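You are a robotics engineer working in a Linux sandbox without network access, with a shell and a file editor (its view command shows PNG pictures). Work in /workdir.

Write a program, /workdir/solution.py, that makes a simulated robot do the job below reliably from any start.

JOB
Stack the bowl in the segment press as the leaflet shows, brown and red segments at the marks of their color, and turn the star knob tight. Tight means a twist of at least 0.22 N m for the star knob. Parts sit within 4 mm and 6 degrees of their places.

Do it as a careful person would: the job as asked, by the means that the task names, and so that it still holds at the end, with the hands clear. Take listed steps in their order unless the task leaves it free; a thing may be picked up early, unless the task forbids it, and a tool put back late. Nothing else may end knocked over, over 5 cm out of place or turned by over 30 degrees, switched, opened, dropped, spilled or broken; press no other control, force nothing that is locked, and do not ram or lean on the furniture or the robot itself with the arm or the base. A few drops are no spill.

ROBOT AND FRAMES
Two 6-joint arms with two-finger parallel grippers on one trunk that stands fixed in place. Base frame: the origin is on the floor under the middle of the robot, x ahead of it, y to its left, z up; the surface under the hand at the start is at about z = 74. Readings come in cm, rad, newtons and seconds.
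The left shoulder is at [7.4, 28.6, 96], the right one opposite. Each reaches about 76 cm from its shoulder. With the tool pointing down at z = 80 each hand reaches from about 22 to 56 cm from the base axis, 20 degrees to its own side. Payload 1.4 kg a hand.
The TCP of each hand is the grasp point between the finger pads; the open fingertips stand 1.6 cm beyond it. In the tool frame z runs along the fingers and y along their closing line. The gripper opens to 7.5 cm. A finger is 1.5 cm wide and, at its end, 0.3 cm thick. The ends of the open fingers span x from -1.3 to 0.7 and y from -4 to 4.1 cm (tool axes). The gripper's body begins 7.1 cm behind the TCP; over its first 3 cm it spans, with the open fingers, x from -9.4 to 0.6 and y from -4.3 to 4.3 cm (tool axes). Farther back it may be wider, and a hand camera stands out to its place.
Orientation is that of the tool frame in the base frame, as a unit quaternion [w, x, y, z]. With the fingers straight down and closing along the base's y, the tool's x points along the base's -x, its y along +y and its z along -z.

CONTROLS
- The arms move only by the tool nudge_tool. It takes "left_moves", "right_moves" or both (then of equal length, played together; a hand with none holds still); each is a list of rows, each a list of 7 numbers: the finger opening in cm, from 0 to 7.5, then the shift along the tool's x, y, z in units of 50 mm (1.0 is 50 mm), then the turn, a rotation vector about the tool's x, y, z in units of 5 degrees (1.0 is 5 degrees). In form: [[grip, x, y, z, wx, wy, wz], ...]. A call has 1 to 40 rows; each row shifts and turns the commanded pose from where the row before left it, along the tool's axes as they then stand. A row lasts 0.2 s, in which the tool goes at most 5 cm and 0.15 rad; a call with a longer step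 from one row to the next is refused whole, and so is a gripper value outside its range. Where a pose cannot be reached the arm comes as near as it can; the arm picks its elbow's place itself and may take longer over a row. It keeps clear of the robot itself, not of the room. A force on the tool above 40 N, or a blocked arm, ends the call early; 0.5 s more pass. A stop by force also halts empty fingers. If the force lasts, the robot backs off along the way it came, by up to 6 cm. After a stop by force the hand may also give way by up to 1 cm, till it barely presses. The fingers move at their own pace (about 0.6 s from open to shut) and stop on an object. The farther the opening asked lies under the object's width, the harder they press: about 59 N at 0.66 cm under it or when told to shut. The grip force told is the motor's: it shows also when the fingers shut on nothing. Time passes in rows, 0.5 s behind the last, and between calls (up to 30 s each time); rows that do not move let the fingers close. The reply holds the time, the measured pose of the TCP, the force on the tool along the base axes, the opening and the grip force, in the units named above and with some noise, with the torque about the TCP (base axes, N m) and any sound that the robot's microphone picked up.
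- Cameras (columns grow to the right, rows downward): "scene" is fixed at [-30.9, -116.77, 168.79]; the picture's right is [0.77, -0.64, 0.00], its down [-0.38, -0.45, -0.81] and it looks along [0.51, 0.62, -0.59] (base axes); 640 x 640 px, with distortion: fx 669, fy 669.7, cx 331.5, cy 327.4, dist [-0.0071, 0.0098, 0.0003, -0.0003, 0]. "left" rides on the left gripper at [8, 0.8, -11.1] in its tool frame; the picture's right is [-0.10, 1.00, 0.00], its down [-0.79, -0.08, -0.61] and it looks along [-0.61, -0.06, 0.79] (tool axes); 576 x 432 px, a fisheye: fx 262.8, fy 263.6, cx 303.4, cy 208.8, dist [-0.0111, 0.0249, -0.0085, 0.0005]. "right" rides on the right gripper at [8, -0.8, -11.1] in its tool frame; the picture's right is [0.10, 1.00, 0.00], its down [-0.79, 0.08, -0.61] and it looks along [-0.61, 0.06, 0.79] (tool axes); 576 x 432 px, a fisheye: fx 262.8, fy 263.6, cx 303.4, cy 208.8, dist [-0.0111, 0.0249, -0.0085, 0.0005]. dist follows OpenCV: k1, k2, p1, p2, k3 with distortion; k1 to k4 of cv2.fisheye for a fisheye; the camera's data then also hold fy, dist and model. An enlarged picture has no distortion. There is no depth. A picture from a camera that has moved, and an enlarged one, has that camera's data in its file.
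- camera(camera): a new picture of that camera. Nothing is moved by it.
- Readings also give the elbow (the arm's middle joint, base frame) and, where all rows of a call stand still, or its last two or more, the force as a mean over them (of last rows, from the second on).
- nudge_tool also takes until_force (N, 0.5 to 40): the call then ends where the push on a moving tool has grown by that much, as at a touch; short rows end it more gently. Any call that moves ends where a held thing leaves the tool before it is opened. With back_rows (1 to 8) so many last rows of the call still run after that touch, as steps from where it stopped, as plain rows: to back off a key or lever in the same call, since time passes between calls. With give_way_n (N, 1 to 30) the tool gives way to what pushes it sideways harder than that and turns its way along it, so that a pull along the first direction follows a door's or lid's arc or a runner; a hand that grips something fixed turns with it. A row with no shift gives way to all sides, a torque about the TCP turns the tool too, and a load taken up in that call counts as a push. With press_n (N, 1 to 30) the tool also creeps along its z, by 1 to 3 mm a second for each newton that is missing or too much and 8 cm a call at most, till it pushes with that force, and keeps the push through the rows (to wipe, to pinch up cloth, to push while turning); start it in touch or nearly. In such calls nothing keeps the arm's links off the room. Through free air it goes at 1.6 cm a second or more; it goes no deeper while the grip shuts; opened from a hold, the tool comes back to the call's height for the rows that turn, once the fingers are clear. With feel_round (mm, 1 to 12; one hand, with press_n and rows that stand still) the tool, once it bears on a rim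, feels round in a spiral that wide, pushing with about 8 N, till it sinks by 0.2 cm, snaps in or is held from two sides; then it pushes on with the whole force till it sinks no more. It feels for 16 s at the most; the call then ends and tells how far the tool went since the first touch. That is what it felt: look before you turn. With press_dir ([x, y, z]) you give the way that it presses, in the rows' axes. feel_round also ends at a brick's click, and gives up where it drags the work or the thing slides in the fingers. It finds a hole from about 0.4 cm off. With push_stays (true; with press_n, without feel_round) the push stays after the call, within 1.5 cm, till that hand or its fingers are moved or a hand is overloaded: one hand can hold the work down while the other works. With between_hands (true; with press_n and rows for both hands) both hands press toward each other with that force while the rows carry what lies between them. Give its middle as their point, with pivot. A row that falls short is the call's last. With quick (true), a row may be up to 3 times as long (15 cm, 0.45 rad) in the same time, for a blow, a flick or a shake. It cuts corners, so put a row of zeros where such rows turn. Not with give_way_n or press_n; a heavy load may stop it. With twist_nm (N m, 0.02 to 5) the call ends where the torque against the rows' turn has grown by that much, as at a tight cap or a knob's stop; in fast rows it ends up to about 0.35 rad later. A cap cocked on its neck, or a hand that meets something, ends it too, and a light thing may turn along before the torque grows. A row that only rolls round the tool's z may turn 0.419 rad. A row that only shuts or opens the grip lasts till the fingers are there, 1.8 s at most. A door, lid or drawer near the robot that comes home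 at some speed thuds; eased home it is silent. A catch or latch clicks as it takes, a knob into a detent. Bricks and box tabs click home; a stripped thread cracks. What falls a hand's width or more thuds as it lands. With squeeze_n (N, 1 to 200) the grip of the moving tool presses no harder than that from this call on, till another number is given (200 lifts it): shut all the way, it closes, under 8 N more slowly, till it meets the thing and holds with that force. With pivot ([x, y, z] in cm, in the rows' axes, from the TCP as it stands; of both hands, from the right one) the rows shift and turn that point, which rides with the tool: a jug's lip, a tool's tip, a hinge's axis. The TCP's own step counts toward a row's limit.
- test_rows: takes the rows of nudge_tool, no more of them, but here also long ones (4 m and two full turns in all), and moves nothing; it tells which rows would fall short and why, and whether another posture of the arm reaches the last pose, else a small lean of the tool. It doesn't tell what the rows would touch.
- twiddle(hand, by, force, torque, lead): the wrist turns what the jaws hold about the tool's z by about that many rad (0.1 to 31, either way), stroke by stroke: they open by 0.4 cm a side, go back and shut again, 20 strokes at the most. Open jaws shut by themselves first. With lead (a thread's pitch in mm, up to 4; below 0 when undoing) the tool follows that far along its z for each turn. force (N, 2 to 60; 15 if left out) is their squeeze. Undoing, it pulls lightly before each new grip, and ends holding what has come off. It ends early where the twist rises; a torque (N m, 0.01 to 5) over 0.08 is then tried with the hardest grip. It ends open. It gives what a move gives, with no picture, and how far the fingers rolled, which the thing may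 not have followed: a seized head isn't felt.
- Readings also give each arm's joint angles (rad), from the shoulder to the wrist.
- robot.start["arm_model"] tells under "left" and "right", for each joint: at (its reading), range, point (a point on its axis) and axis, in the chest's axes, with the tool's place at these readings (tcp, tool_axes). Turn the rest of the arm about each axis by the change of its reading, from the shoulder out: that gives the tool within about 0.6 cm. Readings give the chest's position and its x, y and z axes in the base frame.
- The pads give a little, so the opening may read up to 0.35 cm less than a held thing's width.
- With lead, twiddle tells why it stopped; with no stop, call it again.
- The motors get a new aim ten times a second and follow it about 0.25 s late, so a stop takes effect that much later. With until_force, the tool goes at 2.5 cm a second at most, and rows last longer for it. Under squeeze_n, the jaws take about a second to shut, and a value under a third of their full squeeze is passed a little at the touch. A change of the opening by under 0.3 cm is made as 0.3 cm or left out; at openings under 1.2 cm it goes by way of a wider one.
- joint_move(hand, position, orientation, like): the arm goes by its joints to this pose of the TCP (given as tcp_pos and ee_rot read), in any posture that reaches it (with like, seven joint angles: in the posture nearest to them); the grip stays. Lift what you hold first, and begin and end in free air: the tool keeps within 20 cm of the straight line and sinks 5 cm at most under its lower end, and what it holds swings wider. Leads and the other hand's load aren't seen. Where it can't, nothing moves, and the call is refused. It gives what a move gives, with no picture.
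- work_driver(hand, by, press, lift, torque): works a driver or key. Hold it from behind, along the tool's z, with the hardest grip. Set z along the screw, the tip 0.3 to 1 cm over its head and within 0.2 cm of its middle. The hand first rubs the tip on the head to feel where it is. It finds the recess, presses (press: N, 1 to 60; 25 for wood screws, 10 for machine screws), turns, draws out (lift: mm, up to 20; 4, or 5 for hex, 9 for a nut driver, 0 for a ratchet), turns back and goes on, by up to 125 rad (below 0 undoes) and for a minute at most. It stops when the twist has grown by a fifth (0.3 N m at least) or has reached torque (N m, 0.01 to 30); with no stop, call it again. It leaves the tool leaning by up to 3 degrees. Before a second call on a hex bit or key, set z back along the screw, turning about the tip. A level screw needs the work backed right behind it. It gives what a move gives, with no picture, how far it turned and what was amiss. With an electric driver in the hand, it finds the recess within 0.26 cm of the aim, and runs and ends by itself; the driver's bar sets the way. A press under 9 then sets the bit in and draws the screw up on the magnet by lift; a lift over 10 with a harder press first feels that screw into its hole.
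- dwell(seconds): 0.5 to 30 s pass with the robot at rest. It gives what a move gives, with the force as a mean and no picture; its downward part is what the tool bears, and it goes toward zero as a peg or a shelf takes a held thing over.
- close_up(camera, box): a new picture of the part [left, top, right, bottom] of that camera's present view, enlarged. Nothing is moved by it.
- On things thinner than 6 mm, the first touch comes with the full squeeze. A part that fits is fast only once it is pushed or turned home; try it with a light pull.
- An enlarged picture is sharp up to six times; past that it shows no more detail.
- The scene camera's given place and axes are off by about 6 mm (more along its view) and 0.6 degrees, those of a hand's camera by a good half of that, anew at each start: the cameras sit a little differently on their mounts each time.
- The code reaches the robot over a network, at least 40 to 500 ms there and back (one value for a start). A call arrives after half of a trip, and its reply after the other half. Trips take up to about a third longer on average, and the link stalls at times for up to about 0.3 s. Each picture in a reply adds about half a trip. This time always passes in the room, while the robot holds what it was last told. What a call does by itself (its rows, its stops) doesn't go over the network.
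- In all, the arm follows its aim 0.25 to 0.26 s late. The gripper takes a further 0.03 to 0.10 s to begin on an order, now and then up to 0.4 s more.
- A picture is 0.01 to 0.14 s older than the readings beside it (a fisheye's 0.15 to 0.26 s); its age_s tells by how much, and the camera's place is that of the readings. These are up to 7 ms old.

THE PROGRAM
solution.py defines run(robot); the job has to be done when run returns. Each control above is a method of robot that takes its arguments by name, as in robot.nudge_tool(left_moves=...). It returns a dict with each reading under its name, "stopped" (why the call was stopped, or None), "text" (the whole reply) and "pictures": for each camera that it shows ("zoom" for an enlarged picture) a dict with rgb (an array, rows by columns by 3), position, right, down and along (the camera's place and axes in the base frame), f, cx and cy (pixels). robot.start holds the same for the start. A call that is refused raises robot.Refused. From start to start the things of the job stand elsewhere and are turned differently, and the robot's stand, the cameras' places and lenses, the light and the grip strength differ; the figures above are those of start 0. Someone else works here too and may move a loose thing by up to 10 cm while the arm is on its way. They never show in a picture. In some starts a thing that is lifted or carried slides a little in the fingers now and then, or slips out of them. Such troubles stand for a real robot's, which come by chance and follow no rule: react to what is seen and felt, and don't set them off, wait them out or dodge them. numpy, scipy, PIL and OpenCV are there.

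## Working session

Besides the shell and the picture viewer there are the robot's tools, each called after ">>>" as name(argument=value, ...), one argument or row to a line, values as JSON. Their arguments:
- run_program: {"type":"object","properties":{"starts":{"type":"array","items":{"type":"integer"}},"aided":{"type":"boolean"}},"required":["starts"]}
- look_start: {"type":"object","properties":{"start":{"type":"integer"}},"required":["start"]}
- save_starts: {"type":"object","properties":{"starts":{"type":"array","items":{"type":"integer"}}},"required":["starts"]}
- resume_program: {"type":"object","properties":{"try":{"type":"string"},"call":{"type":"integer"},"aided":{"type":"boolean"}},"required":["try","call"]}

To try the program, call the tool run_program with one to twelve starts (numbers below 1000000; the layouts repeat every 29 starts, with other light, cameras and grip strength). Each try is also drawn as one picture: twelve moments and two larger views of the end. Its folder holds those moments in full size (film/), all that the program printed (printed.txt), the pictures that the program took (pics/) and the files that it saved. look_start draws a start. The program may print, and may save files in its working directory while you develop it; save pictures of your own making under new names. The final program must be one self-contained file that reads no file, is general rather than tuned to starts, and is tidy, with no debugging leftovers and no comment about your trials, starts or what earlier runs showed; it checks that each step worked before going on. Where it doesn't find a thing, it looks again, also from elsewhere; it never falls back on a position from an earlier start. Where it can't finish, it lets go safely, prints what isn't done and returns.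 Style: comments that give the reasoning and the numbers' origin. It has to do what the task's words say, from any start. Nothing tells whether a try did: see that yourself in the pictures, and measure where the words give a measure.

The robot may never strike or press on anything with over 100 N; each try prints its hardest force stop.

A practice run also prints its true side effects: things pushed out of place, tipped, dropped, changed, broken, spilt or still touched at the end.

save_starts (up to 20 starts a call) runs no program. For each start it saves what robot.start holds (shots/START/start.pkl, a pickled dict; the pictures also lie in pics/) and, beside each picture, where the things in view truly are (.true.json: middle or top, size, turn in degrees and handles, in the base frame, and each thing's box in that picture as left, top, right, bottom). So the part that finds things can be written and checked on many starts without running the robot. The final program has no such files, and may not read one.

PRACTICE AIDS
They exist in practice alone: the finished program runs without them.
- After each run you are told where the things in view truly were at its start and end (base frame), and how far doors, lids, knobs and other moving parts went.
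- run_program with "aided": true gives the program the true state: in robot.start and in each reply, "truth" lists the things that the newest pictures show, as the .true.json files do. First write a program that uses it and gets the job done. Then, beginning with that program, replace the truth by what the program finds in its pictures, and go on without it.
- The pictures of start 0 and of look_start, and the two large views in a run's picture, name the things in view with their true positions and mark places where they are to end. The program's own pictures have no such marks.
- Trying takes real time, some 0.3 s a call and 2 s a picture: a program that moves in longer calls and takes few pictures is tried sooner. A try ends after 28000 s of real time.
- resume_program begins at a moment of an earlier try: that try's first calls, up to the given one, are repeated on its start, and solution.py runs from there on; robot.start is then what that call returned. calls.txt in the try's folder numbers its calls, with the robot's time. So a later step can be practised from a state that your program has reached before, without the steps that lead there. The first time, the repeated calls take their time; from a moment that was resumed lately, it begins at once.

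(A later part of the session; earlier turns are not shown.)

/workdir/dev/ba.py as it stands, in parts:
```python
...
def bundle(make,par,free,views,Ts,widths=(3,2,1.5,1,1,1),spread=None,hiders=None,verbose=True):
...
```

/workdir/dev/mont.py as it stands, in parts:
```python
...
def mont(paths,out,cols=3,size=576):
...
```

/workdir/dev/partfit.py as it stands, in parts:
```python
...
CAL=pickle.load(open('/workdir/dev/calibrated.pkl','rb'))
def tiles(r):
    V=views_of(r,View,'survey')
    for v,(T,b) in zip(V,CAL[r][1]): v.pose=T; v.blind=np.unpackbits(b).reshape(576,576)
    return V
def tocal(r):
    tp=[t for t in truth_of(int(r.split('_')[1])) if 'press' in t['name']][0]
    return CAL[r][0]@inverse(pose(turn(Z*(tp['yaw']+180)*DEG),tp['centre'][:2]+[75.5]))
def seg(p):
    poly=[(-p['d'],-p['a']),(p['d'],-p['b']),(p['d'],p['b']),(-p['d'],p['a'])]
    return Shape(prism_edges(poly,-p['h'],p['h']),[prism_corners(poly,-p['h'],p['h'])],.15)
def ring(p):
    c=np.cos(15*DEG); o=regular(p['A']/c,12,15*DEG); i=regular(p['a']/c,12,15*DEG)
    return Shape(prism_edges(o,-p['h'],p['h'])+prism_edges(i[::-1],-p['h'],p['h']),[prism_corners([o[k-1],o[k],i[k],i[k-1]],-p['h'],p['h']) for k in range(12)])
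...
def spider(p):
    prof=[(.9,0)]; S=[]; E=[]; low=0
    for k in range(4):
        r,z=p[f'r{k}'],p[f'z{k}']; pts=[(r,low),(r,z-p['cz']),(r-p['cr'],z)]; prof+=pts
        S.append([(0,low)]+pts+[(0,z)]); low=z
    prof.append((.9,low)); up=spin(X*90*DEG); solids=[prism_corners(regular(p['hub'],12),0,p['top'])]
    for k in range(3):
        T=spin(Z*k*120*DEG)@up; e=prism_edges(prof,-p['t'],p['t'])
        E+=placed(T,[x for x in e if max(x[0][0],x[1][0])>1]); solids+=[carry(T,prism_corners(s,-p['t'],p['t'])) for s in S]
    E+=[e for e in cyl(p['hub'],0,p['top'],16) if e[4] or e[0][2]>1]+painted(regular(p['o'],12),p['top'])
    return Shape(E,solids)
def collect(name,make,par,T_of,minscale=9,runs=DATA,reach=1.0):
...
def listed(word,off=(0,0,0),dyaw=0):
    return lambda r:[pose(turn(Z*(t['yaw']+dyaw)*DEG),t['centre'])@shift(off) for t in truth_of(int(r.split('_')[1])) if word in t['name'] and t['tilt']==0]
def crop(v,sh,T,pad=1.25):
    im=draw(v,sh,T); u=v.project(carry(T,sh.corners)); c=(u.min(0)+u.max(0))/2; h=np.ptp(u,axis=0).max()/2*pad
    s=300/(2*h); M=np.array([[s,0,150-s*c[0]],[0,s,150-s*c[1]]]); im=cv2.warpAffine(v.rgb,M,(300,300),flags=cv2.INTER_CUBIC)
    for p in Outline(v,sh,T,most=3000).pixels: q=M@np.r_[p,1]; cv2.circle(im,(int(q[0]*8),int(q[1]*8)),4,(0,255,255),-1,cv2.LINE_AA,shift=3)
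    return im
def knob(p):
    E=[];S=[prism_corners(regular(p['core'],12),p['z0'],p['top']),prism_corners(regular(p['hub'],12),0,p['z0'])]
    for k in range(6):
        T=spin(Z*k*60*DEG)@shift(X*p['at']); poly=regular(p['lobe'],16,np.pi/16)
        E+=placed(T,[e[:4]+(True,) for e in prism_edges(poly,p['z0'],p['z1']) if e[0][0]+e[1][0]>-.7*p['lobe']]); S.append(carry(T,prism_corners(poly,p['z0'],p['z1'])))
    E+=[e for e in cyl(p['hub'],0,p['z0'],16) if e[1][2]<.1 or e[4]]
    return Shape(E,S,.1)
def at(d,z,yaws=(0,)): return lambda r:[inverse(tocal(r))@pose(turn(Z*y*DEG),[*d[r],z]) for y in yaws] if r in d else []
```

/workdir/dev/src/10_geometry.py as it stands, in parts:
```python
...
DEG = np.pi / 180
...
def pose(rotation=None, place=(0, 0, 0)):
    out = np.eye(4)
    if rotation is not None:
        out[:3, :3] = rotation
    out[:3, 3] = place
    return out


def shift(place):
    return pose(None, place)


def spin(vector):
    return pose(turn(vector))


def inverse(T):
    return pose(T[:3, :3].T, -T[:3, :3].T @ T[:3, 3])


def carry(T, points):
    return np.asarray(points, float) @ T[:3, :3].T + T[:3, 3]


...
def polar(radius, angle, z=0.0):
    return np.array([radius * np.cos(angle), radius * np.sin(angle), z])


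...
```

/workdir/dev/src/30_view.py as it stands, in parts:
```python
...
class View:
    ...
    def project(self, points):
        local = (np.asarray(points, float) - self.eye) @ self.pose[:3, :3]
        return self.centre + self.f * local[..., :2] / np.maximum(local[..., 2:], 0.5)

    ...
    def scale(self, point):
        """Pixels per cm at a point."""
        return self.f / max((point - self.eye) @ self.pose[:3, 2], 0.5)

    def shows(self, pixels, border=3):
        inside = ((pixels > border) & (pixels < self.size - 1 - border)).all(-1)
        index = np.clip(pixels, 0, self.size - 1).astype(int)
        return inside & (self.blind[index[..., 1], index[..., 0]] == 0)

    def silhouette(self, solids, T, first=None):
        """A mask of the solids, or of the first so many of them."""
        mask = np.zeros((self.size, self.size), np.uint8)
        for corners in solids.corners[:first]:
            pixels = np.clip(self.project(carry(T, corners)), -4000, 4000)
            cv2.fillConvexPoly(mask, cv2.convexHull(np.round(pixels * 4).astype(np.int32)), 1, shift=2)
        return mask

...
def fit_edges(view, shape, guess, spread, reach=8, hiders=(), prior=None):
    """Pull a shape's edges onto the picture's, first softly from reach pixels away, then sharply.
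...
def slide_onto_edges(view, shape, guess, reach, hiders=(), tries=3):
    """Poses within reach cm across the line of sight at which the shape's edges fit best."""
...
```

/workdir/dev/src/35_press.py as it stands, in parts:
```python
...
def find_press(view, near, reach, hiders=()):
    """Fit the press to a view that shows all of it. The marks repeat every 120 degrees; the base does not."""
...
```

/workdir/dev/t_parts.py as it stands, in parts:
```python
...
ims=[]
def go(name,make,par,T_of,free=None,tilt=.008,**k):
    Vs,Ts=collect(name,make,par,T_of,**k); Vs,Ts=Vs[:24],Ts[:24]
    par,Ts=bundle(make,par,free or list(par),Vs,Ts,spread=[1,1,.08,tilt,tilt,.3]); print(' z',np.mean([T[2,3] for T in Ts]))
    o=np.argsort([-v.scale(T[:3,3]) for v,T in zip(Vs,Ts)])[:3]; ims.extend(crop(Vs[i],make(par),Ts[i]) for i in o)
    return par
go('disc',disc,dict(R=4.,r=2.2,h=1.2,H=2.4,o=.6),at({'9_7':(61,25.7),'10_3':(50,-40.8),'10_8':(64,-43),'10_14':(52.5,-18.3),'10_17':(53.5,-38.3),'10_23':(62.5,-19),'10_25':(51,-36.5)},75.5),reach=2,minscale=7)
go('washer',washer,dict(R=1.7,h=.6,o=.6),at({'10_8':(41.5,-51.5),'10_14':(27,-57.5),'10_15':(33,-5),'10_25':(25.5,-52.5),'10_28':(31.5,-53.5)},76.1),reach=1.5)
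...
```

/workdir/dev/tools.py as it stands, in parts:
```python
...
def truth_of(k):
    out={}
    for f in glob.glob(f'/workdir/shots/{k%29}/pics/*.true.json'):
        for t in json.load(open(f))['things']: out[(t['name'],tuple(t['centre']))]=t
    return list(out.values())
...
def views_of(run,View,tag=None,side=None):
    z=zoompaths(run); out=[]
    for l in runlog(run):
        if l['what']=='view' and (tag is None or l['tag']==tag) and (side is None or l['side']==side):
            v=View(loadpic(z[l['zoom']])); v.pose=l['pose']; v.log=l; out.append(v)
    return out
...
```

View /tmp/a.png

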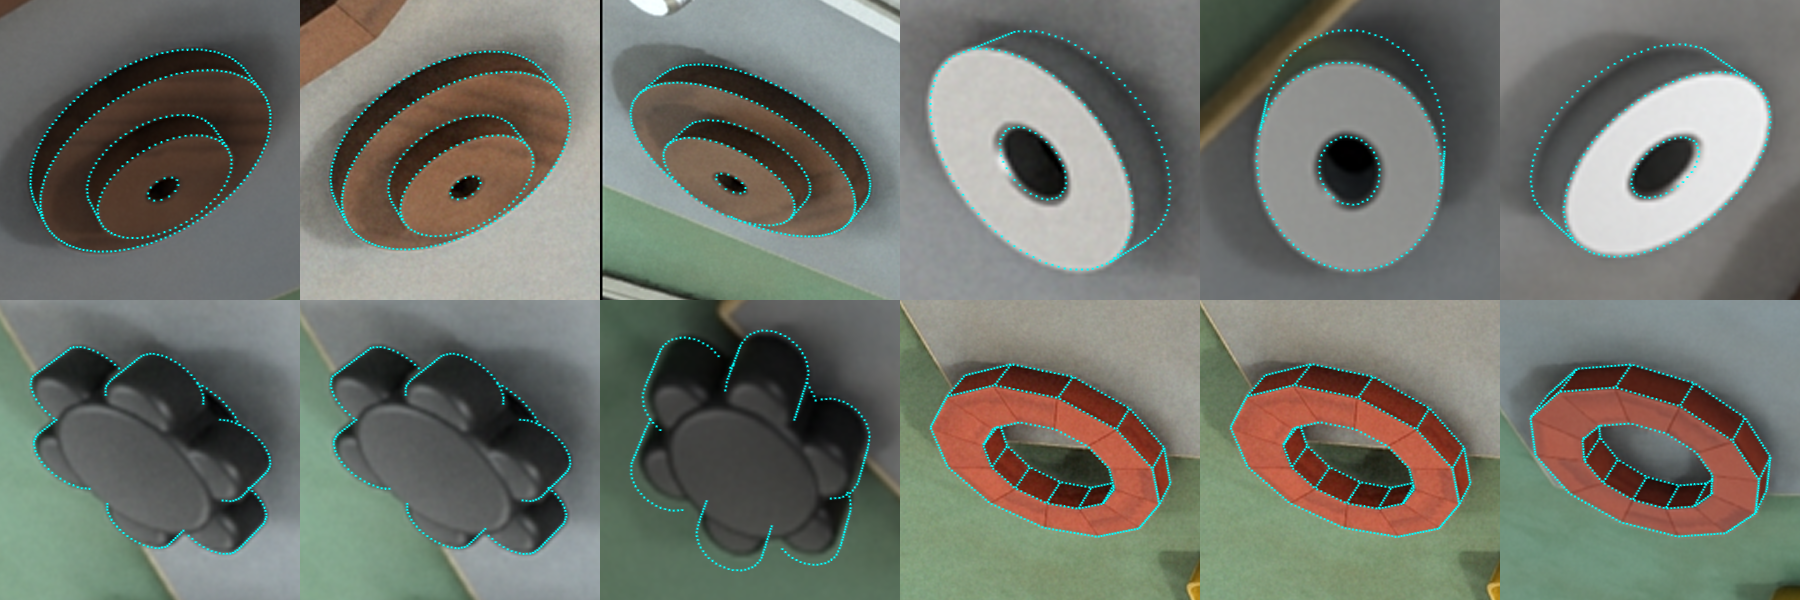

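```bash
cd /workdir/dev; python3 - <<'E'
s=open('t_parts.py').read()
a=s.index("go('disc'"); b=s.index("sp=dict")
s=s[:a]+'''sp=dict(r0=5.113,r1=4.817,r2=3.931,r3=2.77,z0=1.83,z1=3.47,z2=5.23,z3=6.81,cz=.51,cr=.53,t=.31,hub=.953,top=7.107,o=.6)
go('spider',spider,sp,listed('spider',(-1.15,0,-3.55),0),reach=1.5,minscale=7)
for v in tiles('10_3'):
    for P in ([15.5,-62,76],):
        u=v.project(np.array(P))
        if v.shows(u): ims.append(cv2.warpAffine(v.rgb,np.array([[2.5,0,150-2.5*u[0]],[0,2.5,150-2.5*u[1]]]),(300,300),flags=cv2.INTER_CUBIC))
mont(ims,'/tmp/a.png',5,360)
'''
open('t_parts.py','w').write(s)
E
time python3 t_parts.py
```

```text
spider 28
r0=5.125(0.010) r1=5.079(0.016) r2=3.978(0.011) r3=2.980(0.010) z0=2.595(0.033) z1=2.725(0.021) z2=4.638(0.021) z3=6.604(0.017) cz=0.488(0.023) cr=0.292(0.017) t=0.316(0.005) hub=1.135(0.008) top=7.093(0.017) o=0.547(0.019)
match 0.7919788
 z 75.37682600961688
real	0m12.513s
user	0m13.411s
sys	0m0.316s
```

View /tmp/a.png

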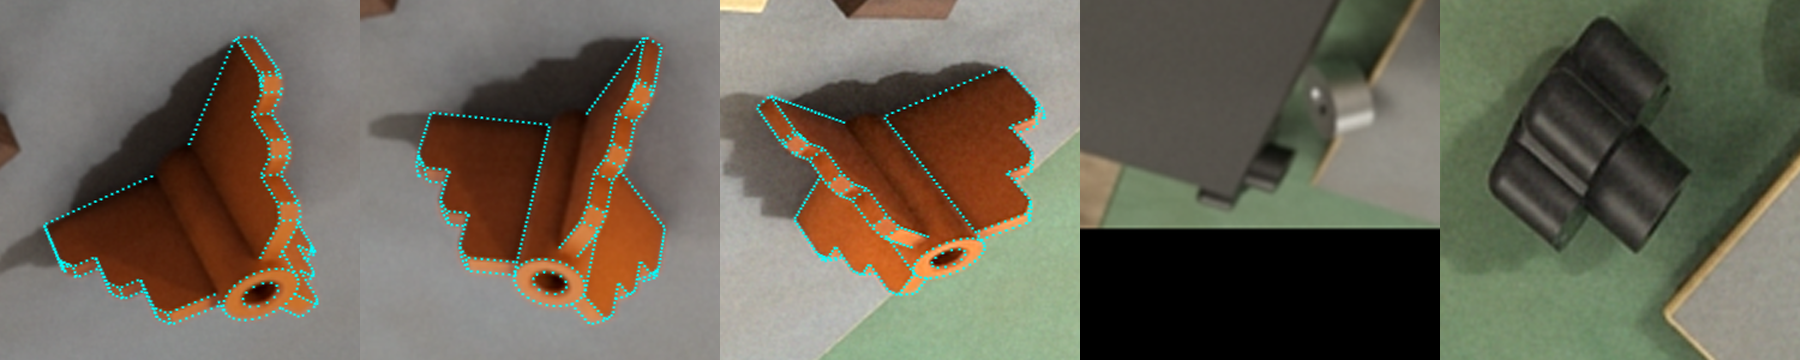

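```bash
cd /workdir/dev; sed -i 's/for k in range(4):/for k in range(3):/' partfit.py; python3 - <<'E'
s=open('t_parts.py').read()
a=s.index("sp=dict")
s=s[:a]+'''sp=dict(r0=5.113,r1=3.981,r2=2.987,z0=2.73,z1=4.637,z2=6.61,cz=.491,cr=.29,t=.313,hub=1.133,top=7.107,o=.55)
go('spider',spider,sp,listed('spider',(-1.15,0,-3.55),0),reach=1.5,minscale=7)
kp=dict(core=1.5,hub=1.1,z0=1.41,z1=2.83,top=3.0,at=1.69,lobe=.693)
def side(r): return [inverse(tocal(r))@shift([15.5,-62,76.16])@spin(Z*y*DEG)@spin(Y*90*DEG)@spin(Z*30*DEG)@shift(-2*Z) for y in range(0,360,20)] if r=='10_3' else []
Vs,Ts=collect('side',knob,kp,side,reach=1.5)
best=max(range(len(Vs)),key=lambda i:fit_edges(Vs[i],knob(kp),Ts[i],[.5,.5,.2,.1,.1,.1]).match)
V2,T2=collect('knob',knob,kp,at({'10_8':(41.5,-60.5),'10_17':(33,-60.5),'10_25':(26,-62.3),'10_28':(28,-61)},75.5,(0,20,40)),reach=1.5)
Vs=[Vs[best]]*4+V2; Ts=[Ts[best]]*4+T2
par,Ts=bundle(knob,kp,['hub','z0','z1','at','lobe'],Vs,Ts,spread=[1,1,.1,.05,.05,.3]); print([T[2].round(2) for T in Ts[3:]])
ims+=[crop(Vs[i],knob(par),Ts[i]) for i in(0,4,7)]
mont(ims,'/tmp/a.png',6,300)
'''
open('t_parts.py','w').write(s)
E
time python3 t_parts.py
```

```text
spider 28
r0=5.123(0.010) r1=3.988(0.011) r2=2.993(0.010) z0=2.723(0.021) z1=4.648(0.022) z2=6.596(0.017) cz=0.542(0.024) cr=0.319(0.017) t=0.312(0.005) hub=1.135(0.008) top=7.078(0.017) o=0.549(0.019)
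match 0.8066975
 z 75.39096419614371
side 3
knob 10
hub=0.945(0.014) z0=1.312(0.015) z1=2.745(0.015) at=1.692(0.011) lobe=0.688(0.008)
match 0.85108525
[array([-0.86,  0.52, -0.04, 76.01]), array([ 0.07,  0.05,  1.  , 74.83]), array([ 0.01,  0.01,  1.  , 74.82]), array([-0.  ,  0.01,  1.  , 75.04]), array([ 0.  ,  0.02,  1.  , 75.13]), array([-0. , -0. ,  1. , 74.8]), array([-0.01,  0.  ,  1.  , 75.34]), array([-0.01, -0.  ,  1.  , 75.06]), array([-0.06,  0.14,  0.99, 75.5 ]), array([-0.02, -0.  ,  1.  , 75.39]), array([-0.02, -0.  ,  1.  , 75.37])]
real	0m23.084s
user	0m24.337s
sys	0m0.391s
```

View /tmp/a.png

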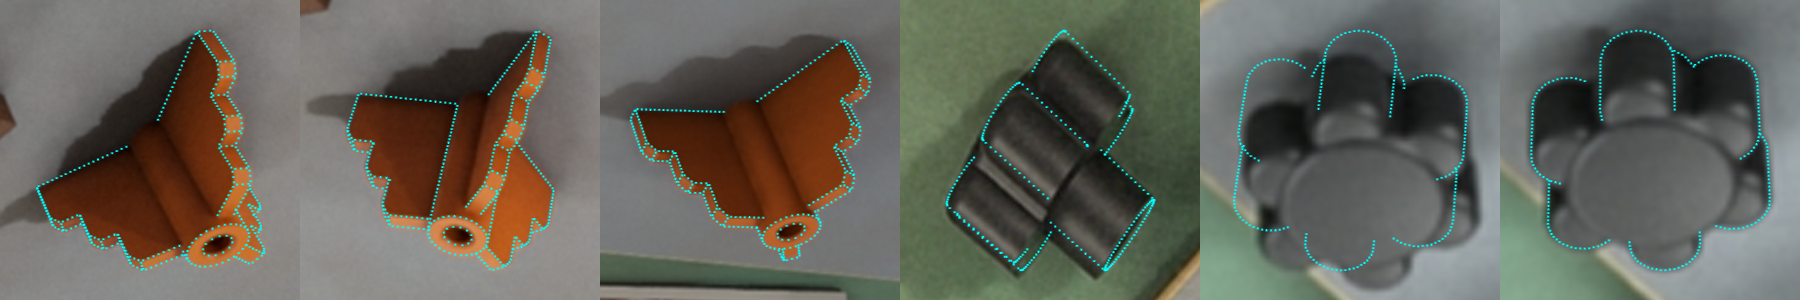

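```bash
cd /workdir
cd dev; cat > t_col.py <<'E'
from partfit import *
im=np.full((900,1700,3),255,np.uint8); rng=np.random.default_rng(0)
def plot(px,w,col,n=150):
    if len(px)==0: return
    px=(px[rng.integers(len(px),size=n)]+4.)/w; a=np.log(px[:,0]/px[:,1]); b=np.log(px[:,1]/px[:,2]); L=np.log(px.max(1))
    for i in range(n):
        cv2.circle(im,(int(250+a[i]*400),int(750-b[i]*450)),1,col,-1); cv2.circle(im,(int(1100+(a[i]+b[i])*250),int(100-L[i]*250)),1,col,-1)
for r in DATA:
    W={}
    for side in('left','right'):
        ws=[]
        for v in views_of(r,View,'calib',side)[:3]:
            tp=[t for t in truth_of(int(r.split('_')[1])) if 'press' in t['name']][0]; f=find_press(v,tp['centre'],8)
            u=v.project(carry(f.pose,[polar(q,t,3) for q in(2,3,4) for t in np.arange(0,6.28,.2)])).astype(int).clip(0,575); ws.append(np.median(v.rgb[u[:,1],u[:,0]],0))
        W[side]=np.median(ws,0)+4; print(r,side,np.array(ws).astype(int).tolist())
    C=tocal(r); P=CAL[r][0]
    for v in tiles(r):
        w=W[v.log['side']]; g=cv2.GaussianBlur(v.rgb,(0,0),1.2)
        for word,sh,col,off,dy in(('maple seg',seg(dict(d=1.2,a=1.2,b=1.84,h=1.1)),(200,180,0),(0,0,0),90),('walnut seg',seg(dict(d=1.2,a=1.2,b=1.84,h=1.1)),(100,50,0),(0,0,0),90),('padauk',seg(dict(d=1.2,a=1.2,b=1.84,h=1.1)),(255,0,0),(0,0,0),90),('walnut ring',ring(dict(A=7.6,a=5.2,h=.95)),(100,50,0),(0,0,0),0),('maple ring',ring(dict(A=6.5,a=4.1,h=.95)),(200,180,0),(0,0,0),0),('spider',spider(dict(r0=5.1,r1=4,r2=3,z0=2.7,z1=4.6,z2=6.6,cz=.5,cr=.3,t=.3,hub=1.1,top=7.1,o=.55)),(255,0,255),(-1.15,0,-3.55),0)):
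            for T in listed(word,off,dy)(r)[:3]:
                T=C@T
                if (T[:3,3]-v.eye)@v.pose[:3,2]<5 or v.scale(T[:3,3])<8 or not v.shows(v.project(carry(T,sh.corners))).all(): continue
                f=fit_edges(v,sh,slide_onto_edges(v,sh,T,1,tries=1)[0],[.5,.5,.2,.01,.01,.1])
                if f.match>.65: plot(g[cv2.erode(v.silhouette(sh.solids,f.pose),np.ones((5,5)))>0],w,col,60)
        for pts,col in(([[P[0,3]+rng.uniform(11,14),P[1,3]+rng.uniform(20,40),75.5] for _ in range(40)],(0,0,255)),([[P[0,3]-13,P[1,3]+rng.uniform(-40,40),74] for _ in range(40)],(0,160,0))):
            u=v.project(np.array(pts)); u=u[v.shows(u)].astype(int); plot(g[u[:,1],u[:,0]],w,col,20)
for k in np.arange(-.4,1.7,.2): cv2.line(im,(int(250+k*400),0),(int(250+k*400),900),(200,200,200)); cv2.putText(im,'%.1f'%k,(int(250+k*400),890),0,.45,(0,0,0)); cv2.line(im,(0,int(750-k*450)),(950,int(750-k*450)),(200,200,200)); cv2.putText(im,'%.1f'%k,(0,int(750-k*450)),0,.45,(0,0,0))
for k in np.arange(0,3.1,.5): cv2.line(im,(int(1100+k*250),0),(int(1100+k*250),900),(200,200,200)); cv2.line(im,(1000,int(100+k*250)),(1700,int(100+k*250)),(200,200,200)); cv2.putText(im,'-%.1f'%k,(1000,int(100+k*250)),0,.45,(0,0,0))
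Image.fromarray(im).save('/tmp/a.png')
E
time python3 t_col.py
```

```text
9_7 left [[216, 228, 227], [202, 213, 213], [219, 230, 230]]
9_7 right [[242, 235, 225], [223, 216, 207], [194, 188, 178]]
10_3 left [[211, 203, 188], [217, 209, 193], [223, 215, 199]]
10_3 right [[216, 210, 194], [215, 209, 193], [217, 211, 194]]
10_8 left [[219, 213, 201], [230, 224, 211], [209, 204, 192]]
10_8 right [[203, 208, 205], [214, 218, 216], [229, 234, 232]]
10_14 left [[206, 208, 197], [192, 189, 172], [227, 229, 217]]
10_14 right [[212, 226, 221], [198, 211, 207], [192, 204, 200]]
10_15 left [[220, 213, 201], [206, 199, 187], [212, 205, 193]]
10_15 right [[218, 215, 209], [217, 214, 206], [198, 193, 185]]
10_17 left [[206, 202, 194], [189, 185, 177], [194, 191, 183]]
10_17 right [[254, 254, 254], [255, 254, 243], [254, 255, 245]]
10_23 left [[204, 198, 187], [187, 182, 171], [194, 188, 178]]
10_23 right [[222, 223, 219], [198, 199, 195], [205, 206, 202]]
10_25 left [[183, 175, 156], [199, 196, 180], [193, 190, 176]]
10_25 right [[170, 170, 164], [176, 176, 170], [175, 175, 170]]
10_28 left [[192, 187, 181], [199, 194, 187], [190, 185, 180]]
10_28 right [[203, 200, 192], [210, 206, 198], [204, 201, 193]]
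real	0m49.282s
user	0m49.149s
sys	0m0.323s
```

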